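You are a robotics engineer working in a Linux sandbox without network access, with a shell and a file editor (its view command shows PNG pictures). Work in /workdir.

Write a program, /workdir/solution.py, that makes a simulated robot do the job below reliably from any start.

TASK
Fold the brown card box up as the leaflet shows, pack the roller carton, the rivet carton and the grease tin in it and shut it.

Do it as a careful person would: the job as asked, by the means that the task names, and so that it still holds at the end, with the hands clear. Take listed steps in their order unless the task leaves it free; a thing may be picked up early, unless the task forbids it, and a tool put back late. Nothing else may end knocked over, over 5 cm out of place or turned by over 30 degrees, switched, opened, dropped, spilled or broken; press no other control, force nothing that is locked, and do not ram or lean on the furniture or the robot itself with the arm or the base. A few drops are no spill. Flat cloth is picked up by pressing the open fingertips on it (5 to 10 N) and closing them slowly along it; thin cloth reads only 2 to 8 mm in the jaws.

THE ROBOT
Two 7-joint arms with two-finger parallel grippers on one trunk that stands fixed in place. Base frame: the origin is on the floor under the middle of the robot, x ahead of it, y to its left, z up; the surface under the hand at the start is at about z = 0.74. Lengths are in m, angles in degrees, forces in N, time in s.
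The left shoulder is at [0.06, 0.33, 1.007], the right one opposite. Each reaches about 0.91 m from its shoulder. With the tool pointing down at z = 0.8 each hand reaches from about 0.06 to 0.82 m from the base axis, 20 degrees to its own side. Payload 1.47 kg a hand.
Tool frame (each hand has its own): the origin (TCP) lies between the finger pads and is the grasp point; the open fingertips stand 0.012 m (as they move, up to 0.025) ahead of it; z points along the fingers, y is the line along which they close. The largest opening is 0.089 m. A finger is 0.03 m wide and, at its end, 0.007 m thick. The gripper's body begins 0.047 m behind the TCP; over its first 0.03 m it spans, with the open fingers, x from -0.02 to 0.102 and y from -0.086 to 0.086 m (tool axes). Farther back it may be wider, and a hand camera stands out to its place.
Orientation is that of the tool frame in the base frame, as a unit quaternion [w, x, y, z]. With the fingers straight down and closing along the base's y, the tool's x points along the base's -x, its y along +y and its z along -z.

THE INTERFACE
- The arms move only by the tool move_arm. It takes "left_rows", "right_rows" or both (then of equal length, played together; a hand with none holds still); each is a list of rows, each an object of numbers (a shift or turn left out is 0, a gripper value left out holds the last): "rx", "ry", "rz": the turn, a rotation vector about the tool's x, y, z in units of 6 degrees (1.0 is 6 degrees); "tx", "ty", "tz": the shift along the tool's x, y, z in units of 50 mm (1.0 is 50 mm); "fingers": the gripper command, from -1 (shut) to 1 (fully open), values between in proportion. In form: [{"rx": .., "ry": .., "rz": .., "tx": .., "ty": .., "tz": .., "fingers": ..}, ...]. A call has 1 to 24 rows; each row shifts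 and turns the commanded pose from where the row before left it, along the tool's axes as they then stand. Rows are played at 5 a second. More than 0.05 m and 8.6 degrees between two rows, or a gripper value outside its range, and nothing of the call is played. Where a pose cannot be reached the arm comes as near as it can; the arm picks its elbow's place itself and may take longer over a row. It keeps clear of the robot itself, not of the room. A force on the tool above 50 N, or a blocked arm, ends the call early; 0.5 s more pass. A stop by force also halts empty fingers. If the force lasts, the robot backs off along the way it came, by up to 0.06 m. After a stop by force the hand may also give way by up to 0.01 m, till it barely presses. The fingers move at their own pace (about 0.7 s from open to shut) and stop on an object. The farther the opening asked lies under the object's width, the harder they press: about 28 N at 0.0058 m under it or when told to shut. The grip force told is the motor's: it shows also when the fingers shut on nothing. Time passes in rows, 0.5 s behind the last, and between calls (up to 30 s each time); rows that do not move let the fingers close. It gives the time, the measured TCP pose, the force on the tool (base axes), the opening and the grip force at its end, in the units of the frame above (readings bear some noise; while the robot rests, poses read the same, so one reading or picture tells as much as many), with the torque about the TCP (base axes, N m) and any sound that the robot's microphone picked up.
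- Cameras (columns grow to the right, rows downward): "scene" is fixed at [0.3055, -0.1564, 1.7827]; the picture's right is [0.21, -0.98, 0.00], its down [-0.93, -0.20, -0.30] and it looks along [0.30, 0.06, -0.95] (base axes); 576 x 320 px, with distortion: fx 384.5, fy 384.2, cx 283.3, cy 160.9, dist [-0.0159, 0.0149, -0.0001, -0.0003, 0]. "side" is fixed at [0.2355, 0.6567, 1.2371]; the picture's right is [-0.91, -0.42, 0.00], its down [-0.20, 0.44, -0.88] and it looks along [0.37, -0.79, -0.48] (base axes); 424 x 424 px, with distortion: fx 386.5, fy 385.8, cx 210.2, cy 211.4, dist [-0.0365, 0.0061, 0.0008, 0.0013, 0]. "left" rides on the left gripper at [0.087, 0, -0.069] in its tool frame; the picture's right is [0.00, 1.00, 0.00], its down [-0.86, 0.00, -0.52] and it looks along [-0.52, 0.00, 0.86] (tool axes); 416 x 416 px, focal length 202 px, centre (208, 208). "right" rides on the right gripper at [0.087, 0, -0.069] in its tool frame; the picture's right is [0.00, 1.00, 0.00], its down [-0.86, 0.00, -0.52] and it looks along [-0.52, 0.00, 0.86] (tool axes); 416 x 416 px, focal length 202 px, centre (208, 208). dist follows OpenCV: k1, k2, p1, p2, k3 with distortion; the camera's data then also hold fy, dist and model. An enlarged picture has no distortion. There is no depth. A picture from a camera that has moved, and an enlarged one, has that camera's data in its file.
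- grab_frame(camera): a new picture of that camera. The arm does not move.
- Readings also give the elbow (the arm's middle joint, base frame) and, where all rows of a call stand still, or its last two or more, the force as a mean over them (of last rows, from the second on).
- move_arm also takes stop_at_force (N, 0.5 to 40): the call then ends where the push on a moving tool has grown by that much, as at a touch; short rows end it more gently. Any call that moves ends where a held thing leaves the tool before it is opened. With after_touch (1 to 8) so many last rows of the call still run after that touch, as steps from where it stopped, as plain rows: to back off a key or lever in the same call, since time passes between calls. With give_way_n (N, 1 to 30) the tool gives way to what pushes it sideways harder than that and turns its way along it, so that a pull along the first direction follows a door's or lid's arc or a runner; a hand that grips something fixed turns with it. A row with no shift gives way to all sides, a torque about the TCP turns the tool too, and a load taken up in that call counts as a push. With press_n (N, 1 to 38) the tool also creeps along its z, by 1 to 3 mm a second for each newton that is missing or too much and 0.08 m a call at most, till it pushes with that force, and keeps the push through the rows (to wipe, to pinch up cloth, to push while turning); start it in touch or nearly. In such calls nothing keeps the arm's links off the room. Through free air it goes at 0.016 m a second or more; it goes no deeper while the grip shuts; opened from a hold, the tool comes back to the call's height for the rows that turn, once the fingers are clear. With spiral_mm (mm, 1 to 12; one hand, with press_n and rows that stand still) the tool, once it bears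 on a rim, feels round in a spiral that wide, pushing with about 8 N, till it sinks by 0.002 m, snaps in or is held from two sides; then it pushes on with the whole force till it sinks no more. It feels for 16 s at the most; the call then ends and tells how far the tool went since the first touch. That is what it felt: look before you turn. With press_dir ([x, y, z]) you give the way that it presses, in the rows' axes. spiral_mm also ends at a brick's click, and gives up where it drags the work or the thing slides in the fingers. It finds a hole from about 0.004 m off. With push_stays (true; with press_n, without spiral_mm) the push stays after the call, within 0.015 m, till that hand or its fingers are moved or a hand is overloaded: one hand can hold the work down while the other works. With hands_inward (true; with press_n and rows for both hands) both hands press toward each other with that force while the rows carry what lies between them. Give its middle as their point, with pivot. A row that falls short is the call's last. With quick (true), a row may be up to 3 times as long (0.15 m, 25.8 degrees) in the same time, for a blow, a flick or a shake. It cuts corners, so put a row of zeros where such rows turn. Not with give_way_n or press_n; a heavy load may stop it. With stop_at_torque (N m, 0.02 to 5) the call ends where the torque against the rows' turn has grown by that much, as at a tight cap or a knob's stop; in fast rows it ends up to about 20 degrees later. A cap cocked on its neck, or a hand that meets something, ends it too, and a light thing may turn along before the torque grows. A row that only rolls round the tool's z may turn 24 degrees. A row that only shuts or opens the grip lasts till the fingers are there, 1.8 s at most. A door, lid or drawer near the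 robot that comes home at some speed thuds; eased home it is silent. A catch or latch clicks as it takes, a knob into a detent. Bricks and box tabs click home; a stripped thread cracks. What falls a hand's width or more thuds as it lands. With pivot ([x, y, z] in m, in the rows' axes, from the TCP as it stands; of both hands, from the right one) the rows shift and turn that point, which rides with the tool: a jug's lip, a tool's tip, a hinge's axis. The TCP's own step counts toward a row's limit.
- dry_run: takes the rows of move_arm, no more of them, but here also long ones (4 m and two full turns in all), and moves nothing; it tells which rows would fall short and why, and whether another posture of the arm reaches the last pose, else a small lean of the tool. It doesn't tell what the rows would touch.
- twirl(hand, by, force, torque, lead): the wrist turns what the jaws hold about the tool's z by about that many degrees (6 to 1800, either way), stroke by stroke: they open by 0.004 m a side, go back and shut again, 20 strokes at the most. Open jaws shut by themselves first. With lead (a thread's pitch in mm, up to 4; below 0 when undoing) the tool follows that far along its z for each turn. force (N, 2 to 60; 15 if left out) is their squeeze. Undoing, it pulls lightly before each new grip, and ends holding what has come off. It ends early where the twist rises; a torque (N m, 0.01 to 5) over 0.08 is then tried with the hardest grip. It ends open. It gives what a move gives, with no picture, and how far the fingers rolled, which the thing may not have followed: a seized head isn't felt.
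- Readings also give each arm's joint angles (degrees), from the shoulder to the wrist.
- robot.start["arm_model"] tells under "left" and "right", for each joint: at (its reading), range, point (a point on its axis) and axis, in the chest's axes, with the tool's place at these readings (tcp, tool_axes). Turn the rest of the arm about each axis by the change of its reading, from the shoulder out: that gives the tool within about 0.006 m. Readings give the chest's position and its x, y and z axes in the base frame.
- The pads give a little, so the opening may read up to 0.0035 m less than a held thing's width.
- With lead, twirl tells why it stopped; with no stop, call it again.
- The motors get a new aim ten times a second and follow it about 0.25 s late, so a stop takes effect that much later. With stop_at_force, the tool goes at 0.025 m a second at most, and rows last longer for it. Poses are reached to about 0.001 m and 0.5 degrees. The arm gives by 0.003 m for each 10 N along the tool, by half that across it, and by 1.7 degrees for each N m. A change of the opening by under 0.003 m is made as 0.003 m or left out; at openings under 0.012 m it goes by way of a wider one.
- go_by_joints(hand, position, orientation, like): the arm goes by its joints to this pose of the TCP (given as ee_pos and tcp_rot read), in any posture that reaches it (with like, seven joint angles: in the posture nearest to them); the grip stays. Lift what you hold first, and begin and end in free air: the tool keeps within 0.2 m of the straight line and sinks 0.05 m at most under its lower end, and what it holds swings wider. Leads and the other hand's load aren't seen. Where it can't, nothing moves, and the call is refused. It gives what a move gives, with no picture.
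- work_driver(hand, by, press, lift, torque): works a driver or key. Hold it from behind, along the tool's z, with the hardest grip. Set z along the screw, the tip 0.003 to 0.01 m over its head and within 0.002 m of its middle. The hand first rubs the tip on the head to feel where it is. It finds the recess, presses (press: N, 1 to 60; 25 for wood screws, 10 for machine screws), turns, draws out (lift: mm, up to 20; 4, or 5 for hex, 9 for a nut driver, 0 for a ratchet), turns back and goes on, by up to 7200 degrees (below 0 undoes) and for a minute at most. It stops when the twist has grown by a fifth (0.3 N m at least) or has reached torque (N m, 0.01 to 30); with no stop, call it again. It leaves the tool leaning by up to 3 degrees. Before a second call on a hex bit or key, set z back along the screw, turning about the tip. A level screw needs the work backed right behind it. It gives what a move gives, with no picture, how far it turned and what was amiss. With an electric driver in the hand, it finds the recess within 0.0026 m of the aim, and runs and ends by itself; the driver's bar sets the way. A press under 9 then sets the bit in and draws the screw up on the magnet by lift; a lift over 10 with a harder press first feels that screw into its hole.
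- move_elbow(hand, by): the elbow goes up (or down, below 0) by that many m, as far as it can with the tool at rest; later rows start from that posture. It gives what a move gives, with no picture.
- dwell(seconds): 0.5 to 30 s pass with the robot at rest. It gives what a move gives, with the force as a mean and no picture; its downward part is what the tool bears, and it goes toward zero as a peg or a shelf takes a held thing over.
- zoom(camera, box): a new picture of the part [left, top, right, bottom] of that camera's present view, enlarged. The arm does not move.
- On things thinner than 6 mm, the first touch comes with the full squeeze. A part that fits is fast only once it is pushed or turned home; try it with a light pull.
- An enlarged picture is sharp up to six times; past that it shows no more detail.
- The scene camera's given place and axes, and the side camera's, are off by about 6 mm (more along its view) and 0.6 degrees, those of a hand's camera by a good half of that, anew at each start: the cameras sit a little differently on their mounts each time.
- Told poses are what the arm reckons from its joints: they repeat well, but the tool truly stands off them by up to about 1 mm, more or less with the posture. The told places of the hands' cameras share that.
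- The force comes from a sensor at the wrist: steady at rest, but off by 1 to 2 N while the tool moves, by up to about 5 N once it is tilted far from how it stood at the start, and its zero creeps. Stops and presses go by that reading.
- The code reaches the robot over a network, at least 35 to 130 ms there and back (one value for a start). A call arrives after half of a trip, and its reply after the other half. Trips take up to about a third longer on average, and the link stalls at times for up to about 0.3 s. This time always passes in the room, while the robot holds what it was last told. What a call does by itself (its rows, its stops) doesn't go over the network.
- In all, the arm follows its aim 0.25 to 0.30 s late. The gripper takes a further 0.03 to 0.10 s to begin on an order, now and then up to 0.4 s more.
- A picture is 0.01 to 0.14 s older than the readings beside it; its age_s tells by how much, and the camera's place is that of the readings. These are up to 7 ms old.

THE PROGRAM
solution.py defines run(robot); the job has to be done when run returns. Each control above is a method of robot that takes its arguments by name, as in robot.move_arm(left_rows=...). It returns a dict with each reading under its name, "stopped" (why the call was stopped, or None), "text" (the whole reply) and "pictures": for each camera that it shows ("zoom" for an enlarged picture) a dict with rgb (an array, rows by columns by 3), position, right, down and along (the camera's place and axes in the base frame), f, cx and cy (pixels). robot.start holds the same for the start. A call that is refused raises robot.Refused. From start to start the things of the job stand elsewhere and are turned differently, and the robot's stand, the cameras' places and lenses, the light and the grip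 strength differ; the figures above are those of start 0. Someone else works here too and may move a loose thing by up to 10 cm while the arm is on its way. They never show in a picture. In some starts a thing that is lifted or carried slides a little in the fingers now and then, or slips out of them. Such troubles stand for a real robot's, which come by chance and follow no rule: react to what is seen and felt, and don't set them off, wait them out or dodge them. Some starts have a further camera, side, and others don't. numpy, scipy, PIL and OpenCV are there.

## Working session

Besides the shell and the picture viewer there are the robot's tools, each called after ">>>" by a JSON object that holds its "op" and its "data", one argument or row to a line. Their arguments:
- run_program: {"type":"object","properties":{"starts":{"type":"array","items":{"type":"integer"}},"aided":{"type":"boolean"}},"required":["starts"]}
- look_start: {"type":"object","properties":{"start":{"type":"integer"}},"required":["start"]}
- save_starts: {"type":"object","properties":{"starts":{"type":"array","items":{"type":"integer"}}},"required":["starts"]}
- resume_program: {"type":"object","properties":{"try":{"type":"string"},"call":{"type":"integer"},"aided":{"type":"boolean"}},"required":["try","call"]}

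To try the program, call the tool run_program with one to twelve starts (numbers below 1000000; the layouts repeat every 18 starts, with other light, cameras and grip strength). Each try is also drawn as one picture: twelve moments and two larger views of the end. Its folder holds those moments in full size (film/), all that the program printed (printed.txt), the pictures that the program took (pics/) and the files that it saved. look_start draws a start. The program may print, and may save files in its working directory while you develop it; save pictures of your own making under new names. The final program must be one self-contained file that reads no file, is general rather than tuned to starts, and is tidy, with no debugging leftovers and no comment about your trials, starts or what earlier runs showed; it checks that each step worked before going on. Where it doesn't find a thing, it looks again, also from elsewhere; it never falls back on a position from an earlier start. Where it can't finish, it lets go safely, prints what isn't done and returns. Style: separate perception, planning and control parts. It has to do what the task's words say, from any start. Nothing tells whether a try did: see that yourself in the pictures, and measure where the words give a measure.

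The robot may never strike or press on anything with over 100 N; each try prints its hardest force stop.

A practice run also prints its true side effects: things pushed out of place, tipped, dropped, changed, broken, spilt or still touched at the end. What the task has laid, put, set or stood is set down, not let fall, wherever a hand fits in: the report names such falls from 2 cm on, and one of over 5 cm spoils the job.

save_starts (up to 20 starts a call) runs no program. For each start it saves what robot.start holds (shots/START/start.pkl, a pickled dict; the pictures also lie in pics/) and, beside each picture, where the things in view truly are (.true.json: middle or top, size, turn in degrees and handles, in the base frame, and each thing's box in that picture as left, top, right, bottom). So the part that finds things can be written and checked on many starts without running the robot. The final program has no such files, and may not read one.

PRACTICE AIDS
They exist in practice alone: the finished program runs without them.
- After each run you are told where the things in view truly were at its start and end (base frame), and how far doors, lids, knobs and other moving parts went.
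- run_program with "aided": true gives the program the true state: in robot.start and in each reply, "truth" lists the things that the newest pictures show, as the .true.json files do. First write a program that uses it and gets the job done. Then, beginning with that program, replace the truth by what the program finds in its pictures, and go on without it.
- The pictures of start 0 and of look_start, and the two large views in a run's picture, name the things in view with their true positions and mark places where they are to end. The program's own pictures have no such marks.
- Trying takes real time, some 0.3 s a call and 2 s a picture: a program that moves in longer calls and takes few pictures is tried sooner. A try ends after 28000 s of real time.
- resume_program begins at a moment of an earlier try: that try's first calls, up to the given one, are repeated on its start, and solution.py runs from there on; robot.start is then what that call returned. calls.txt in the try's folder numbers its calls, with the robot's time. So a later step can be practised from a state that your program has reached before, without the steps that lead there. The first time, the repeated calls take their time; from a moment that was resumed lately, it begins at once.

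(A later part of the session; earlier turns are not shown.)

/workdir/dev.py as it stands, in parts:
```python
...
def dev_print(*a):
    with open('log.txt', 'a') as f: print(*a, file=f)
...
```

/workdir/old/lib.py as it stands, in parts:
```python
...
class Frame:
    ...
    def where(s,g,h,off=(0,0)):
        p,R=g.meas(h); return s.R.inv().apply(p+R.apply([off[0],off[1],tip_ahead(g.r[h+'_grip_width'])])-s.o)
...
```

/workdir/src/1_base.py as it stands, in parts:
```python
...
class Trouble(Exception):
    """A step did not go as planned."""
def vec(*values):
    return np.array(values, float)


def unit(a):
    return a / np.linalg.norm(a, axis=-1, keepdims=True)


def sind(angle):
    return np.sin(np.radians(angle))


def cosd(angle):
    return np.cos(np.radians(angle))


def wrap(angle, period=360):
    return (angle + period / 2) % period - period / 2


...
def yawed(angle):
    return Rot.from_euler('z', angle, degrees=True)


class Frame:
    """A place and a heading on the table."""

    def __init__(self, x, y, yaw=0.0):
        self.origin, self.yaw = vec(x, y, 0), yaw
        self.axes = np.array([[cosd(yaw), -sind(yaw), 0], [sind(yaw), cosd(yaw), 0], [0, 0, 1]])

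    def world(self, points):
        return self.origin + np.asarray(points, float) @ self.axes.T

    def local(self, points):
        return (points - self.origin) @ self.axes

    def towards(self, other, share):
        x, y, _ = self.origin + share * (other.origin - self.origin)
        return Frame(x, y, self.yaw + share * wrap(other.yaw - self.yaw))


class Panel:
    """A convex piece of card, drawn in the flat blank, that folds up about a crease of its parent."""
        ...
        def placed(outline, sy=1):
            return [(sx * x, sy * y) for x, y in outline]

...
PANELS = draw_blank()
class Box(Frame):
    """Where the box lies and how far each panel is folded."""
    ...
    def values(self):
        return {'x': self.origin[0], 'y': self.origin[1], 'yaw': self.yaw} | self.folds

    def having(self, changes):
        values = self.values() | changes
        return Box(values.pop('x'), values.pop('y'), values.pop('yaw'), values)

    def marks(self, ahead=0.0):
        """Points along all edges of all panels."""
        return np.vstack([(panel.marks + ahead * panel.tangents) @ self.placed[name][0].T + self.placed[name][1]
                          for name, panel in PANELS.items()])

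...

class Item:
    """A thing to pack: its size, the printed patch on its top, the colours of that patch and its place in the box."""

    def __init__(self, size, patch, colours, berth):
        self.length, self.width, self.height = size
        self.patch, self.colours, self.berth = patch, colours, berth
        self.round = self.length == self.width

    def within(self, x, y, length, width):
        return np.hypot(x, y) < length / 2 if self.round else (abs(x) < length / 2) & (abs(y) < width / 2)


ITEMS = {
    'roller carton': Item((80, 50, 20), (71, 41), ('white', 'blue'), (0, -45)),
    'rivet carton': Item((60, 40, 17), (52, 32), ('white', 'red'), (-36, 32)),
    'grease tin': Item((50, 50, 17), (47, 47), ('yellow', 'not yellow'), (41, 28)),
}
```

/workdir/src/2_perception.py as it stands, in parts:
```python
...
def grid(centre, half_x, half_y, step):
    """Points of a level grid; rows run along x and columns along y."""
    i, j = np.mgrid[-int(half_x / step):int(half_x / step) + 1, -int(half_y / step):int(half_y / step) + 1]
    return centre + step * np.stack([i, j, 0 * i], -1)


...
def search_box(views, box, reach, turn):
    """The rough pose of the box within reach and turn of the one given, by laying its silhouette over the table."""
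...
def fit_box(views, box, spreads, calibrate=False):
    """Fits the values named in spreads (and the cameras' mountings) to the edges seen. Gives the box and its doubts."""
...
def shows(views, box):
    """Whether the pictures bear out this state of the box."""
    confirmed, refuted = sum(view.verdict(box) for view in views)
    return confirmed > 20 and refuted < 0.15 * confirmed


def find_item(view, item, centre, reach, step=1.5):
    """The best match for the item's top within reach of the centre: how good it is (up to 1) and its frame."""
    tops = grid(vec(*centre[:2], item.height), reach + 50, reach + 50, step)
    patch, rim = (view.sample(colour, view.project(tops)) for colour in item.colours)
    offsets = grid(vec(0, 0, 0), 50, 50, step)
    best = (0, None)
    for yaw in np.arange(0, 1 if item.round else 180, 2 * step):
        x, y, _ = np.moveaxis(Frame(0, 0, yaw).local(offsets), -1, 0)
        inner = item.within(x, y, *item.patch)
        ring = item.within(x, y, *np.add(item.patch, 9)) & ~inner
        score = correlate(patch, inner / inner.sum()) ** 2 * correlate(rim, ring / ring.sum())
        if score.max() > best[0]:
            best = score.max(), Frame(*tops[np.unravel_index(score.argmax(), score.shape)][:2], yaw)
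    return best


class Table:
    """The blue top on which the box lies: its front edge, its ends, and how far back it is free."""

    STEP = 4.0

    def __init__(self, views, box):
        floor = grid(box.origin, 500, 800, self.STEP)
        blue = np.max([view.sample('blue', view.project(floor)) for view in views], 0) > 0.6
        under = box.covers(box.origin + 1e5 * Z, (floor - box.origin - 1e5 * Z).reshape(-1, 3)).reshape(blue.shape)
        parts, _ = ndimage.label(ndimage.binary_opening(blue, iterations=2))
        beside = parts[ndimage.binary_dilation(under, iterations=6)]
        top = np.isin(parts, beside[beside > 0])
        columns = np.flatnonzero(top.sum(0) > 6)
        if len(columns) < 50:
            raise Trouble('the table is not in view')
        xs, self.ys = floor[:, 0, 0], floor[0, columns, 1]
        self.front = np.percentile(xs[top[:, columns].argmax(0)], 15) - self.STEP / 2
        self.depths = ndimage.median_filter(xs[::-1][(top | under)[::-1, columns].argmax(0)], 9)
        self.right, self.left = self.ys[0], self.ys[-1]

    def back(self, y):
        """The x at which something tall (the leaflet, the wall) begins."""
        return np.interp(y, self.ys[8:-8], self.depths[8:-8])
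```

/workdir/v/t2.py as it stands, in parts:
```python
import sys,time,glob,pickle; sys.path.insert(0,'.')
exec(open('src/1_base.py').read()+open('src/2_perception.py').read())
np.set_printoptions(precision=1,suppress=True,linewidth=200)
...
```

```bash
cd /workdir; for r in 036 037 038 040 041 042; do echo "== $r"; sed -n '/^def run/,$p' runs/${r}_start0/solution.py | cut -c1-260; done; cat runs/036_start0/printed.txt | cut -c1-170; cat runs/042_start0/printed.txt | cut -c1-220
```

```text
== 036
def run(robot):
    j=Job(robot); hand='left'
    j.raise_wall(); j.roll_front()
== 037
def run(robot):
    j=Job(robot); hand='left'
    for i in range(3):
        j.arms.wait(3); dev_log(j, 'wait w%.1f' % j.arms.width(hand), hand)
    dev_peek(j, at=(0, 70, 50), half=0.13)
    def jaws(lean, width, z, cmd=None):
        return j.box.pose((0, 93.9, z), tool(180, Y, lean), width, -width / 2)[:2] + (width if cmd is None else cmd,)
    if j.arms.width(hand) > 12:
        j.arms.move({hand: [jaws(0, 30, 20)] * 2 + [jaws(0, 30, 7)]}, step=5); dev_log(j, 'low w%.1f' % j.arms.width(hand), hand)
        for w in (24, 19, 14, 9):
            j.arms.move({hand: [jaws(0, w, 7)] * 2}, step=5); dev_log(j, 'w%d w%.1f' % (w, j.arms.width(hand)), hand)
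        j.arms.shift(hand, 0 * Z, 0); dev_log(j, 'pinch w%.1f' % j.arms.width(hand), hand)
        j.arms.wait(3); dev_log(j, 'wait w%.1f' % j.arms.width(hand), hand)
    j.arms.shift(hand, 0 * Z, 30); j.rise(hand); dev_peek(j, at=(0, 70, 50), half=0.13); dev_log(j, 'front', hand)
== 038
def run(robot):
    j=Job(robot); hand='left'
    j.let_go('right')
    j.park('right', 230)
    j.arms.shift(hand, vec(0.01, 0.07, 0.001), step=10); j.locate(); dev_log(j, 'slid', hand)
    j.arms.shift(hand, 0 * Z, 30); j.rise(hand); dev_peek(j, at=(0, -120, 30), half=0.26); j.locate(); dev_log(j, 'front', hand)
    j.fold_wing(1); dev_peek(j, at=(0, -120, 30), half=0.26)
    j.fold_wing(-1); dev_peek(j, at=(0, -120, 30), half=0.26)
    j.fold_flap(); dev_peek(j, at=(0, -120, 30), half=0.26); dev_log(j, 'end')
== 040
def run(robot):
    j=Job(robot)
    j.raise_back()
== 041
def run(robot):
    j=Job(robot); dev_truth(robot.grab_frame(camera='scene'))
    j.park('right', 300)
    j.pack('left', 'roller carton', 50, 20, (-12, -39))
    j.pack('left', 'rivet carton', 40, 17, (-32, 34))
    j.park('left', 200)
    j.pack('right', 'grease tin', 50, 17, (42, 30))
    dev_peek(j, at=(0, 0, 50), half=0.16)
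    j.raise_back()
== 042
def run(robot):
    j=Job(robot); hand='left'; dev_truth(robot.grab_frame(camera='scene'))
    j.let_go('right')
    j.park('right', 230)
    j.arms.shift(hand, vec(0.01, 0.07, 0.001), step=10); j.locate(); dev_log(j, 'slid', hand)
    j.arms.shift(hand, 0 * Z, 30); j.rise(hand); j.locate(); dev_log(j, 'front', hand)
    j.fold_wing(1); j.fold_wing(-1); j.fold_flap()
    j.park('right', 300); dev_truth(robot.grab_frame(camera='scene'))
    j.pack('left', 'roller carton', 50, 20, (-12, -39))
    j.pack('left', 'rivet carton', 40, 17, (-32, 34))
    j.park('left', 200)
    j.pack('right', 'grease tin', 50, 17, (42, 30))
    j.raise_back(); j.shut()
305.9 swept l [  1.3 111.9  18.5] F[0.8 2.7 1.9] box 521 -79 1 y1 t0 near91 far91 nfe96 ffe96 nbe89 fbe90 wt151 iw8
314.5  held l [  1.2 112.1  18.3] F[1.3 2.1 1.8] box 521 -78 1 y1 t0 near91 far91 nfe96 ffe96 nbe89 fbe90 wt152 iw8
317.1 rest box 521 -78 1 y1 t0 near91 far91 nfe90 ffe89 nbe89 fbe90 wt90
322.8 grip w3.2 l [  0.6 142.9  29.5] F[-3.   0.5  1.2] box 521 -78 1 y1 t0 near91 far91 nfe90 ffe89 nbe89 fbe90 wt92 iw2
325.1 wall24 l [  0.6 132.   49.4] F[-0.9  1.  -2.7] box 521 -78 1 y1 t0 near91 far91 nfe90 ffe89 nbe89 fbe90 fw23 wt83
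327.5 wall48 l [  1.1 114.   64.4] F[-1.   2.1 -2.6] box 521 -78 1 y1 t0 near91 far91 nfe90 ffe89 nbe89 fbe90 fw47 wt74
336.2 raised l [  1.  113.8  99.4] F[0.4 0.2 0.2] box 521 -78 1 y1 t0 near91 far91 nfe90 ffe89 nbe89 fbe90 fw24 wt81
344.7 wall l [ 0.1 79.3 53.9] F[ 0.7  3.1 -0.6] box 521 -77 1 y1 t0 near91 far91 nfe90 ffe89 nbe89 fbe90 fw54 wt81
346.5 wall l [ 0.1 55.4 63.1] F[-0.1  2.9 -0.6] box 521 -77 1 y1 t0 near91 far91 nfe90 ffe90 nbe89 fbe90 fw88 wt81
349.3 jaws28,42 w42.3 l [ 0.3 75.3 52. ] F[0.6 2.3 0.7] box 521 -77 1 y1 t0 near91 far91 nfe90 ffe90 nbe89 fbe90 fw88 wt82
350.8 jaws12,42 w42.8 l [-0.4 73.1 41.1] F[-0.9  2.2  3.6] box 521 -77 1 y1 t0 near91 far91 nfe90 ffe90 nbe89 fbe90 fw90 wt98 iw7
352.4 jaws0,38 w37.6 l [ 1.4 75.1 26.7] F[0.6 3.3 6.9] box 521 -77 1 y1 t0 near91 far91 nfe90 ffe90 nbe89 fbe90 fw90 wt99 iw34
354.3 jaws0,14 w21.3 l [ 1.5 83.6 20.8] F[ 3.8 -2.6  1.6] box 521 -77 1 y1 t0 near91 far91 nfe90 ffe90 nbe89 fbe90 fw89 wt97 iw63
355.6 jaws0,10 w21.3 l [ 1.2 83.9 20.8] F[ 3.1 -4.9  2.1] box 521 -77 1 y1 t0 near91 far91 nfe90 ffe90 nbe89 fbe90 fw89 wt97 iw63
356.6 pinch w21.3 l [ 1.1 84.1 20.8] F[ 2.6 -4.2  1.6] box 521 -77 1 y1 t0 near91 far91 nfe90 ffe90 nbe89 fbe90 fw89 wt97 iw63
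359.3 front l [ -0.6  89.1 105.3] F[-0.2  0.5 -0.2] box 521 -77 1 y1 t0 near91 far91 nfe89 ffe89 nbe89 fbe90 fw51 wt81 iw31
388.7 slid l [-0.5 88.7  5.4] F[ 0.4 -0.2  0.3] box 531 -2 2 y1 t0 near91 far91 nfe90 ffe90 nbe89 fbe90 fw90 wt84 iw97
391.8 front l [ -1.2  87.5 109.6] F[ 0.4  0.3 -0.1] box 531 -1 1 y1 t0 near91 far91 nfe90 ffe90 fw90 wt84 iw95
409.3 hold l [ -15.8 -243.6    9.1] F[-9.6  1.1 26. ] box 532 -2 2 y1 t0 near91 far91 nbe88 fbe90 iw95
413.0  pre r [ 130.5 -248.6    3.3] F[15.2  0.9 -0.3] l [ -15.7 -243.6    9.1] F[-9.7  1.2 26.2] box 532 -2 2 y1 t0 near91 far91 nbe88 fbe90 iw95
416.3  lift20 r [ 127.8 -248.6   17.1] F[13.5  0.9 -1.1] l [ -15.7 -243.6    9.1] F[-9.8  1.3 26.2] box 532 -2 2 y1 t0 near91 far91 nbe88 fbe90 iw95 fwing19
419.5  lift40 r [ 116.9 -248.5   32.4] F[12.5  1.1  4.6] l [ -15.7 -243.6    9.1] F[-9.8  1.4 26.2] box 532 -2 2 y1 t0 near91 far91 nbe88 fbe90 iw95 fwing44
422.2  lift55 r [ 106.2 -248.7   40.5] F[10.5  0.9  9.3] l [ -15.7 -243.6    9. ] F[-9.5  1.  25.9] box 532 -2 2 y1 t0 near91 far91 nbe88 fbe90 iw95 fwing62
423.6 lifted box 532 -2 2 y1 t0 near91 far91 nbe88 fbe90 iw95 fwing28
432.0 swept r [  61.6 -250.8   16.7] F[-0.1  0.5  5.6] box 532 -2 2 y1 t0 near91 far91 nbe88 fbe90 iw95 fwing157
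441.6  held r [  61.6 -250.7   15.9] F[0.6 0.5 4.3] box 532 -2 2 y1 t0 near91 far91 nbe88 fbe90 iw95 fwing160
444.4 rest box 532 -2 2 y1 t0 near91 far91 nbe88 fbe90 iw95 fwing95
462.8 hold l [  15.8 -243.7    8.8] F[ 3.2  4.8 27.1] box 532 -1 2 y1 t0 near91 far91 nbe88 fbe90 iw95 fwing95
466.3  pre r [-133.2 -250.4    0.8] F[-15.4   0.3   8.4] l [  15.8 -243.7    8.8] F[ 3.9  4.1 26.5] box 532 -1 2 y1 t0 near91 far91 nbe88 fbe90 iw95 fwing95
469.6  lift20 r [-130.8 -249.7   11. ] F[-14.8  -0.8  -1.8] l [  16.8 -243.     8.9] F[ 5.8  3.5 25.8] box 532 -2 2 y1 t0 near91 far91 nbe88 fbe90 iw95 nw13 fwing95
472.8  lift40 r [-122.8 -250.1   26.9] F[-14.4  -2.3   3.8] l [  16.8 -242.8    8.8] F[ 7.3  2.2 25.3] box 533 -2 2 y1 t0 near91 far91 nbe88 fbe90 iw95 nw35 fwing95
475.4  lift55 r [-110.4 -249.8   38.4] F[-11.3  -1.3   8.3] l [  16.9 -242.8    8.8] F[ 7.5  2.2 25.1] box 533 -2 2 y1 t0 near91 far91 nbe88 fbe90 iw95 nw57 fwing95
476.9 lifted box 533 -2 2 y1 t0 near91 far91 nbe88 fbe90 iw95 nw26 fwing95
484.4 swept r [ -60.2 -250.4   14. ] F[-3.5  1.   3.1] box 533 -2 2 y1 t0 near91 far91 nbe88 fbe90 iw95 nw166 fwing95
494.1  held r [ -60.1 -250.4   14.2] F[-2.9  0.5  2.5] box 533 -2 2 y1 t0 near91 far91 nbe88 fbe90 iw95 nw165 fwing95
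496.9 rest box 533 -2 2 y1 t0 near91 far91 nbe88 fbe90 iw95 nw99 fwing95
516.9 hold l [  -0.2 -189.6    8.7] F[-0.4  8.  25.4] box 532 -2 1 y1 t0 near91 far91 nbe88 fbe90 wt84 iw95 nw99 fwing95
520.5  pre r [  -1.2 -367.2   -0.1] F[  1.9 -14.    3.9] l [  -0.2 -189.6    8.6] F[-0.3  7.9 25.2] box 532 -2 2 y1 t0 near91 far91 nbe88 fbe90 wt84 iw95 nw99 fwing95
523.7  lift20 r [  -1.2 -364.4   13.1] F[  1.6 -14.2   0.4] l [  -0.2 -189.5    8.6] F[-0.3  8.  25.1] box 532 -2 2 y1 t0 near91 far91 nbe88 fbe90 wt84 iw95 flap18 nw99 fwing95
527.0  lift40 r [  -1.4 -355.6   28.9] F[ -1.3 -13.5   6.8] l [  -0.2 -189.5    8.6] F[-0.1  7.9 25.2] box 532 -2 2 y1 t0 near91 far91 nbe88 fbe90 wt84 iw95 flap41 nw99 fwing95
529.6  lift55 r [  -1.  -343.8   38.2] F[ -2.6 -10.   10.8] l [  -0.2 -189.5    8.7] F[ 0.1  7.7 25. ] box 532 -2 2 y1 t0 near91 far91 nbe88 fbe90 wt84 iw95 flap61 nw99 fwing95
531.9 lifted box 532 -2 2 y1 t0 near91 far91 nbe88 fbe90 wt84 iw95 flap28 nw99 fwing95
537.6 swept r [  -0.3 -307.    24.7] F[ 0.2 -2.7 -0.2] box 532 -2 2 y1 t0 near91 far91 nbe88 fbe90 wt84 iw95 flap129 nw99 fwing95
547.2  held r [  -0.1 -306.7   25.1] F[ 0.3 -2.  -0.1] box 532 -2 2 y1 t0 near91 far91 nbe88 fbe90 wt84 iw95 flap129 nw99 fwing95
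550.6 rest box 532 -2 2 y1 t0 near91 far91 nbe88 fbe90 wt84 iw95 flap76 nw99 fwing95
565.3 grip 0 w50.0 l [-47.8 195.6   4.4] F[0.8 0.4 0.2] box 531 -2 2 y1 t0 near91 far91 nfe90 ffe90 fw90 wt84 iw95 flap76 nw99 fwing95
568.0 up l [-47.5 196.1  76.9] F[ 0.4  0.6 -1.6] box 531 -2 2 y1 t0 near91 far91 nfe90 ffe90 fw90 wt84 iw95 flap76 nw99 fwing95
574.5 down l [-12.5 -39.4   7.7] F[ 0.6  0.6 -1.3] box 532 -2 1 y1 t0 near91 far91 nfe90 ffe90 nbe88 fbe90 fw90 wt84 iw95 flap76
576.9 packed l [-14.3 -38.5 110.1] F[0.4 0.1 0.4] box 532 -2 1 y1 t0 near91 far91 nfe90 ffe90 nbe88 fbe90 fw90 wt84 iw95 flap76
583.4 grip 10 w39.9 l [242.7 160.2   6.3] F[0.4 0.4 0.2] box 532 -2 1 y1 t0 far91 ffe90 nbe88 fw90 wt84 iw95 flap76 nw99 fwing95
586.1 up l [242.5 160.4  77.9] F[0.6 0.4 0.1] box 532 -2 1 y1 t0 far91 ffe90 nbe88 fw90 wt84 iw95 flap76 nw99 fwing95
594.4 down l [-31.9  32.    9.3] F[0.5 0.8 0.4] box 532 -2 1 y1 t0 near91 far91 nfe90 ffe90 nbe88 fbe90 fw90 wt84 iw95 flap76
596.6 packed l [-31.7  31.9 109.5] F[0.6 0.5 0.2] box 532 -2 1 y1 t0 near91 far91 nfe90 ffe90 nbe88 fbe90 fw90 wt84 iw95 flap76 nw99
607.6 grip 0 w49.1 r [ 151.1 -467.1    3.3] F[ 0.1  0.2 -0.6] box 532 -2 1 y1 t0 near91 far91 nfe90 ffe90 fw90 wt84 iw95 flap76 nw99 fwing95
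610.4 up r [ 151.7 -466.6   75.1] F[-0.1  0.  -1.1] box 532 -2 1 y1 t0 near91 far91 nfe90 ffe90 fbe90 fw90 wt84 iw95 flap76 fwing95
621.2 down r [44.5 29.7  6.3] F[ 0.1 -0.3  0.1] box 532 -2 1 y1 t0 near91 far91 nfe90 ffe90 nbe88 fbe90 fw90 wt84 iw95
623.7 packed r [ 43.5  30.4 110.1] F[-0.1  0.2 -0.5] box 532 -2 1 y1 t0 near91 far91 nfe90 ffe90 nbe88 fbe90 fw90 wt84 iw95 fwing95
634.4 hold l [-32.1  34.1  25.4] F[-1.2  0.1  9.8] box 532 -2 1 y1 t0 near91 far91 nfe90 ffe90 nbe88 fbe90 fw90 wt84 iw95 flap76
640.5 grip w2.7 r [  -0.4 -321.3   19.2] F[-0.1 -0.9  0. ] box 532 -2 1 y1 t0 near91 far91 nfe90 ffe90 fw90 wt84 iw95 flap78 nw99 fwing95
647.6 wall r [  -0.  -210.1  200.6] F[ 1.9 -0.  -2.6] box 532 -3 1 y1 t0 near91 far91 nfe90 ffe90 fw90 wt84 iw95 lid11 flap67 nw99 fwing95
657.9 raised r [   0.1 -305.7  136.7] F[ 0.1  0.1 -0.9] box 532 -2 1 y1 t0 near91 far91 nfe90 ffe90 nbe88 fw90 wt84 iw95 flap76 nw99
664.0 under r [  -0.9 -319.9    6.8] F[ 0.   1.  -0.6] box 532 -2 1 y1 t0 near91 far91 nfe90 ffe90 nbe88 fw90 wt84 iw95 flap76 nw99
667.9 lid50 r [  -1.2 -244.2  144.3] F[-0.6 -0.3 -1.1] box 532 -2 1 y1 t0 near91 far91 nfe90 ffe90 fw90 wt85 iw95 lid8 flap76 nw99 fwing95
672.8 lid112 r [ -1.2 -52.4 182. ] F[-0.4 -0.6  0.2] box 532 -2 1 y1 t0 near91 far91 nfe90 ffe90 fw90 wt85 iw95 lid22 flap76 nw99 fwing95
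681.4 stop r [ -0.9 -51.3 181.6] F[ 0.1 -0.7 -0.2] l [  0.3 108.   39.8] F[0.9 1.4 0.2] box 532 -3 1 y1 t0 near91 far91 nfe90 ffe90 fw90 wt85 iw94 lid23 flap76 nw99 fwing95
683.8 lid136 r [ -1.2 -14.4 137.8] F[-0.  -0.2  0.4] l [  0.2 107.9  39.9] F[0.9 0.5 0.2] box 532 -3 1 y1 t0 near91 far91 nfe90 ffe90 fw90 wt85 iw94 lid47 flap76 nw98 fwing95
686.2 lid159 r [-1.   1.5 91.5] F[-0.5  0.   0.2] l [  0.2 107.9  39.9] F[0.8 0.5 0.3] box 532 -3 1 y1 t0 near91 far91 nfe90 ffe90 fw90 wt85 iw94 lid70 flap76 nw98 fwing95
689.1 tuck r [-0.9  1.2 92.8] F[-0.9 -1.7  2.1] l [ 0.2 89.6 64.8] F[0.5 1.9 0.2] box 532 -3 1 y1 t0 near91 far91 nfe90 ffe90 fw90 wt85 iw94 lid69 flap106 nw98 fwing95
692.1 in r [-0.4 30.6 79.8] F[-0.5 -2.7  3. ] l [-0.1 90.4 64.6] F[0.6 3.2 0.2] box 532 -3 1 y1 t0 near91 far91 nfe90 ffe90 fw90 wt85 iw94 lid78 flap112 nw98 fwing95
696.7 lid177 r [-0.6 33.5 62.5] F[-0.  -0.2  0. ] box 532 -3 1 y1 t0 near91 far91 nfe90 ffe90 fw90 wt85 iw94 lid88 flap92 nw98 fwing95
698.2 lid181 r [-0.7 33.5 55.1] F[ 0.3  0.4 -0.2] box 532 -3 1 y1 t0 near91 far90 nfe90 ffe90 fw90 wt85 iw94 lid92 flap88 nw98 fwing95
710.9 held r [-0.7 33.6 55.3] F[ 0.   0.3 -0.1] box 532 -3 1 y1 t0 near91 far90 nfe90 ffe90 fw90 wt85 iw94 lid92 flap88 nw98 fwing95
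724.6 end r [ -0.9  33.6 115.1] F[-0.4  0.3 -0.6] box 532 -3 1 y1 t0 near91 far90 nfe90 ffe90 fw90 wt85 iw94 lid92 flap87 nw98 fwing95
```

```bash
cd /workdir
python3 - <<'EOF'
import re
s=open('src/1_base.py').read()
s=s.replace('''    """A place and a heading on the table."""

    def __init__(self, x, y, yaw=0.0):
        self.origin, self.yaw = vec(x, y, 0), yaw
''','''    """A place (or an array of places) and a heading on the table."""

    def __init__(self, x, y, yaw=0.0):
        self.x, self.y, self.yaw = x, y, yaw
        self.origin = np.stack([x, y, 0.0 * x], -1)
''')
s=s.replace('''        x, y, _ = self.origin + share * (other.origin - self.origin)
        return Frame(x, y, self.yaw + share * wrap(other.yaw - self.yaw))
''','''        return Frame(self.x + share * (other.x - self.x), self.y + share * (other.y - self.y),
                     self.yaw + share * wrap(other.yaw - self.yaw))

    def distance(self, other):
        return np.hypot(other.x - self.x, other.y - self.y)
''')
s=s.replace("return {'x': self.origin[0], 'y': self.origin[1], 'yaw': self.yaw} | self.folds","return {'x': self.x, 'y': self.y, 'yaw': self.yaw} | self.folds")
s=s.replace('''    def marks(self, ahead=0.0):''','''    def moved_to(self, frame):
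        return Box(frame.x, frame.y, frame.yaw, self.folds)

    def corners(self, name):
        """The corners of a panel, in the box's frame."""
        axes, origin = self.placed[name]
        return self.local(PANELS[name].corners @ axes.T + origin)

    def blocks(self):
        """The lowest and highest X, Y and Z of each panel."""
        return np.array([(self.corners(name).min(0), self.corners(name).max(0)) for name in PANELS])

    def marks(self, ahead=0.0):''')
s=s[:s.index('class Item:')]+'''class Item:
    """A thing to pack: its size, its place in the box, and the printed patch on its top by which it is known."""

    def __init__(self, size, berth, patch, colours, least_match):
        self.length, self.width, self.height = size
        self.berth, self.patch, self.colours, self.least_match = berth, patch, colours, least_match
        self.round = self.length == self.width
        rim = np.array([(cosd(angle), sind(angle), 0) for angle in range(0, 360, 15)])
        self.rim = (rim if self.round else rim / abs(rim).max(1, keepdims=True)) * size / 2

    def within(self, x, y, length, width):
        return np.hypot(x, y) < length / 2 if self.round else (abs(x) < length / 2) & (abs(y) < width / 2)


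ITEMS = {
    'roller carton': Item((80, 50, 20), (0, -45, 3), (71, 41), ('white', 'blue'), 0.55),
    'rivet carton': Item((60, 40, 17), (-36, 32, 3), (52, 32), ('white', 'red'), 0.45),
    'grease tin': Item((50, 50, 17), (41, 28, 3), (47, 47), ('yellow', 'not yellow'), 0.38),
}
'''
open('src/1_base.py','w').write(s)

s=open('src/2_perception.py').read()
s=s.replace('''def find_item(view, item, centre, reach, step=1.5):
    """The best match for the item's top within reach of the centre: how good it is (up to 1) and its frame."""
    tops = grid(vec(*centre[:2], item.height), reach + 50, reach + 50, step)''','''def track_box(views, guesses, creases=()):
    """The box as the pictures show it, starting from guesses. The creases named may be folded to any angle."""
    def overlap(box):
        return sum(view.overlap(box) for view in views)

    def settled(guess):
        spreads = {name: 3 for name, angle in guess.folds.items() if angle} | {'x': 20, 'y': 20, 'yaw': 6}
        box = fit_box(views, guess, spreads)[0]
        for name in creases:
            angle = guess.folds[name]
            trials = [box.having({name: other}) for other in np.arange(angle % 10 - 40, 130, 10)]
            box = max(trials, key=lambda trial: overlap(trial) - 0.15 * abs(trial.folds[name] - angle))
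        return fit_box(views, box, spreads | {name: 10 for name in creases})[0]

    found = settled(max(guesses, key=overlap))
    if not shows(views, found):
        found = max([found] + [settled(search_box(views, guess, 140, 30)) for guess in guesses], key=overlap)
    return found


def match_item(view, item, centre, reach, step):
    """The best match for the item's top within reach of the centre: how good it is (up to 1) and its frame."""
    tops = grid(centre + item.height * Z, reach + 50, reach + 50, step)''')
s=s.replace('''class Table:''','''def find_item(views, item, centre, reach):
    """The item's frame if it is seen within reach of the centre, else None."""
    matches = []
    for view in views:
        score, frame = match_item(view, item, centre, reach, 3.0)
        if score > 0.6 * item.least_match:
            matches.append(match_item(view, item, vec(frame.x, frame.y, centre[2]), 5, 1.0))
    score, frame = max(matches, key=lambda match: match[0], default=(0, None))
    dev_print('      item %.2f' % score, item.length, frame and vec(frame.x, frame.y, frame.yaw))  #dev
    return frame if score >= item.least_match else None


class Table:''')
open('src/2_perception.py','w').write(s)
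EOF
cat > src/3_planning.py <<'EOF'


# ---------------------------------------------------------------------------------------------------------------------
# Planning: poses of the hands
# ---------------------------------------------------------------------------------------------------------------------

HANDS = ('left', 'right')
SIGN = {'left': 1, 'right': -1}
OTHER = {'left': 'right', 'right': 'left'}
SHOULDERS = {hand: vec(60, 330 * SIGN[hand], 267) for hand in HANDS}
NEAREST, FARTHEST = 270, 685
WRIST = 270
OPEN = 88.9
FINGERTIPS = np.array([(a * x, b * y, z) for x, y, z in ((12.5, 6, 0), (15.5, 6, -4), (8, 12.5, -10))
                       for a in (1, -1) for b in (1, -1)])


def heading(direction):
    return np.degrees(np.arctan2(direction[1], direction[0]))


def leant(R, way, lean):
    return Rot.from_rotvec(np.cross(Z, way) * np.radians(lean)) * R


def tool(camera, way=X, lean=0):
    """Fingers down, the camera on the side given, the wrist leaning the way given."""
    return leant(Rot.from_matrix(np.array([camera, np.cross(camera, Z), -Z]).T), way, lean)


def aslant(hand, lean):
    """Camera and wrist toward the hand's own side, which leaves room for the other hand."""
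    return tool(SIGN[hand] * Y, SIGN[hand] * Y, lean)


def eased(hand, frame, tip, R):
    """The orientation, leant toward the shoulder where the arm would else be overstretched."""
    back = frame.local(SHOULDERS[hand]) - (tip - WRIST * R.apply(Z))
    excess = max(0, np.linalg.norm(back) - FARTHEST)
    return leant(R, unit(back * [1, 1, 0]), min(30, np.degrees(excess / WRIST)))


def tip_ahead(width):
    """How far the fingertips stand ahead of the TCP."""
    return np.sqrt(55 ** 2 - (35.465 - (OPEN - width) / 2) ** 2) - 29.9


def lowest(R):
    return R.apply(FINGERTIPS)[:, 2].min()


def pose_in(frame, tip, R, width=0.0, across=0.0):
    """The pose that puts the fingertips (or the point so far across from their middle) at a place in the frame."""
    return frame.world(np.asarray(tip, float) - R.apply([0, across, tip_ahead(width)])), yawed(frame.yaw) * R, width


def spoke(out, angle):
    """The direction of a panel that lay along out and is folded up by the angle."""
    return out * cosd(angle) + Z * sind(angle)


def behind(root, out, angle, length, R, depth, clear=0, fingers=FINGERTIPS):
    """Where the fingertips go to bear on the outer face of a raised panel, reaching so deep past its edge."""
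    shape, along, outside = R.apply(fingers), np.cross(out, Z), spoke(out, angle - 90)
    edge = root + Panel.HALF * outside + length * spoke(out, angle)
    up = unit(np.cross(along, np.cross(R.apply(-Z), along)))
    if up @ outside < 0:
        flank = unit(out - up * (out @ up))
        tip = edge - up * (depth + (shape @ up).min()) - flank * (shape @ flank).min()
    else:
        tip = edge - depth * spoke(out, angle) - shape[np.argmin(shape @ outside)]
        tip -= along * ((tip - root) @ along)
    tip += out * clear
    tip[2] = max(tip[2], 2 - shape[:, 2].min())
    return tip


def lid_pose(box, angle, clear=0):
    """The right finger behind the lid, as that swings up with the back wall (to 90) and then down on the box (180)."""
    R = aslant('right', np.interp(angle, [25, 80], [25, 12]))
    root, length = (vec(0, -91.7, 1.5), 225.8) if angle < 90 else (vec(0, -91.7, 54.4), 172.9)
    return pose_in(box, behind(root, -Y, angle, length, R, np.interp(angle, [110, 150], [25, 60]), clear), R)


# ---------------------------------------------------------------------------------------------------------------------
# Planning: where the box has to lie, and how things are carried
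# ---------------------------------------------------------------------------------------------------------------------

def on_table(*points):
    return np.array([(x, y, 0) for x, y in points], float)


def block(xs, ys, zs=(-9, 99)):
    return np.sort(np.array([xs, ys, zs], float)).T


def clearance(points, blocks):
    """How far the points stay off the blocks."""
    low, high = np.moveaxis(np.asarray(blocks), 1, 0)
    return np.maximum(low - points[..., None, :], points[..., None, :] - high).max(-1).min((-1, -2))


def reach_slack(table, hand, wrists):
    """By how much the wrists stay within the arm's reach and short of the shelves at the table's right end."""
    distance = np.linalg.norm((wrists - SHOULDERS[hand])[..., :2], axis=-1)
    return np.min([distance - NEAREST, FARTHEST - distance, wrists[..., 1] - table.right + 30], 0).min(-1)


def table_slack(table, points):
    x, y = points[..., 0], points[..., 1]
    return np.min([x - table.front, table.back(y) - x, y - table.right, table.left - y], 0).min(-1)


class Needs:
    """What a step asks of the box's place. All points are given in the box's frame.

    left, right: where the wrists go; room: what has to be free of items; spots: what has to be over the free table;
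    edge: a point of the card's near edge, which has to lie well on the table or well over its edge.
    """

    def __init__(self, left, right, room, spots=(), edge=None):
        self.wrists = {'left': on_table(*left), 'right': on_table(*right)}
        self.room, self.edge = [room], edge
        self.spots = on_table((-50, 90), (-50, -250), *spots)

    def slack(self, table, frame):
        slacks = [reach_slack(table, hand, frame.world(self.wrists[hand])) for hand in HANDS]
        slacks.append(table_slack(table, frame.world(self.spots)))
        if self.edge:
            inside = frame.world(on_table(self.edge))[..., 0, 0] - table.front
            slacks.append(np.maximum(inside - 20, -10 - inside))
        return np.min(slacks, 0)


def leeway(box, goal, needs, rim):
    """How far an item's rim stays off the box on its way to the goal, and off the room that is needed there."""
    blocks = box.blocks() - [[0, 0, 99], [0, 0, -99]]
    start = clearance(box.local(rim), blocks)
    return np.min([clearance(goal.local(rim), needs.room)] +
                  [clearance(box.towards(goal, share).local(rim), blocks) - min(8, start - 1)
                   for share in (0.25, 0.5, 0.75, 1)], 0)


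def plan_place(table, box, items, coming):
    """Where the box should lie for the first of the coming needs, and for as many more as can be.

    Gives that frame (None if the box lies well) and the names of the items that are in the way.
    """
    rims = {name: frame.world(ITEMS[name].rim) for name, frame in items.items() if not packed(box, name, frame)}
    if abs(box.yaw) < 12 and coming[0].slack(table, box) >= 0 and all(
            clearance(box.local(rim), coming[0].room) >= 0 for rim in rims.values()):
        return None, []
    x, y = np.mgrid[table.front + 50:table.front + 220:4, table.right + 330:table.left - 90:6].reshape(2, -1, 1)
    goals = Frame(x, y)
    slacks = np.array([needs.slack(table, goals) for needs in coming])
    leeways = {name: leeway(box, goals, coming[0], rim) for name, rim in rims.items()}
    fitting = [(slack > 6) & np.all([clearance(goals.local(rim), needs.room) > 6 for rim in rims.values()], 0)
               for slack, needs in zip(slacks[1:], coming[1:])]
    merit = 20 * np.minimum(slacks[0], 6) + np.minimum(slacks[:3].min(0), 20).clip(0) - 0.1 * box.distance(goals)[:, 0]
    merit += 25 * np.cumprod(fitting, 0).sum(0) if fitting else 0
    for free in leeways.values():
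        merit += np.where(free < 4, -120, np.minimum(free, 15))
    best = merit.argmax()
    return Frame(x[best, 0], y[best, 0]), [name for name, free in leeways.items() if free[best] < 4]


def packed(box, name, frame):
    """Whether the item lies within the walls."""
    return bool(np.all(abs(box.local(frame.world(ITEMS[name].rim))) < 86))


def hand_blocks(opening):
    """Blocks round the fingers, knuckles, body and camera, in the tool's axes from the middle of the fingertips."""
    half = opening / 2
    return [block((-16, 16), (-half - 13, half + 13), (-42, 0)), block((-16, 16), (-half - 24, half + 24), (-55, -42)),
            block((-20, 20), (-half - 41, half + 41), (-100, -55)), block((-37, 37), (-51, 51), (-260, -66)),
            block((37, 110), (-30, 30), (-130, -86))]


class Grip:
    """How a hand takes an item: the frame is the item's, turned so that the camera is on its X side."""

    def __init__(self, hand, frame, span, lean):
        self.hand, self.frame, self.span, self.R = hand, frame, span, tool(X, -X, lean)
        self.opening, self.tip = min(span + 18, OPEN), (4 - lowest(self.R)) * Z

    def pose(self, frame, height):
        return pose_in(frame, self.tip + height * Z, self.R, self.span)[:2] + (None,)

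    def slack(self, table, frame, obstacles):
        reach = reach_slack(table, self.hand, frame.world([self.tip - WRIST * self.R.apply(Z)]))
        return min(reach, clearance(self.R.inv().apply(frame.local(obstacles) - self.tip), hand_blocks(self.opening)))


def obstacles_for(name, table, box, items):
    """Points on the box, on the other items and on what stands at the back of the table."""
    rims = [frame.world(ITEMS[other].rim + ITEMS[other].height * Z) for other, frame in items.items() if other != name]
    ys = table.ys[::3]
    backdrop = [np.c_[table.back(ys) + 0.2 * z, ys, np.full(len(ys), z)] for z in range(0, 240, 30)]
    return np.vstack([box.marks(), *rims, *backdrop])


def plan_grip(name, table, box, items, lengthwise=False):
    """The grip with the most room, across the item's width or, if allowed, its length. Gives it and its slack."""
    item, frame, obstacles = ITEMS[name], items[name], obstacles_for(name, table, box, items)
    best = (-np.inf, None, None)
    for turn in range(0, 360, 15 if item.round else 90 if lengthwise else 180):
        turned = Frame(frame.x, frame.y, wrap(frame.yaw + turn))
        span = item.length if turn % 180 else item.width
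        for hand in HANDS:
            for lean in (0, 8, 16, 24) if abs(turned.yaw) < 120 else ():
                grip = Grip(hand, turned, span, lean)
                slack = grip.slack(table, turned, obstacles)
                merit = (min(slack, 15) - 0.15 * lean - 0.02 * abs(turned.yaw) - 0.15 * (span - item.width)
                         + 0.02 * SIGN[hand] * (frame.y - box.y))
                best = max(best, (merit, grip, slack), key=lambda choice: choice[0])
    return best[1:]


def plan_aside(name, grip, table, box, items, goal, coming):
    """A free place for the item, off the box's way to its goal and easy to take it from. Gives the grip's frame there."""
    item, obstacles = ITEMS[name], obstacles_for(name, table, box, items)
    x, y = np.mgrid[table.front + 40:table.front + 400:10, table.right + 30:table.left:10].reshape(2, -1, 1)
    places = Frame(x, y)
    rims = places.world(item.rim)
    off_box = np.min([leeway(box, goal, needs, rim) for needs in coming[:1] for rim in [rims]], 0)
    merit = np.minimum(table_slack(table, rims), 15) + np.minimum(off_box, 30) - 0.03 * items[name].distance(places)[:, 0]
    yaw = 0 if grip.span == item.width else 90 * SIGN[grip.hand]
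    again = Grip(grip.hand, None, item.width, 0)
    for index in np.argsort(-merit):
        place, turned = Frame(x[index, 0], y[index, 0]), Frame(x[index, 0], y[index, 0], yaw)
        if off_box[index] < 6:
            break
        if min(grip.slack(table, turned, obstacles), again.slack(table, place, obstacles)) > 10:
            return turned
    raise Trouble(f'there is no free place for the {name}')
EOF
```

```text
(no output)
```

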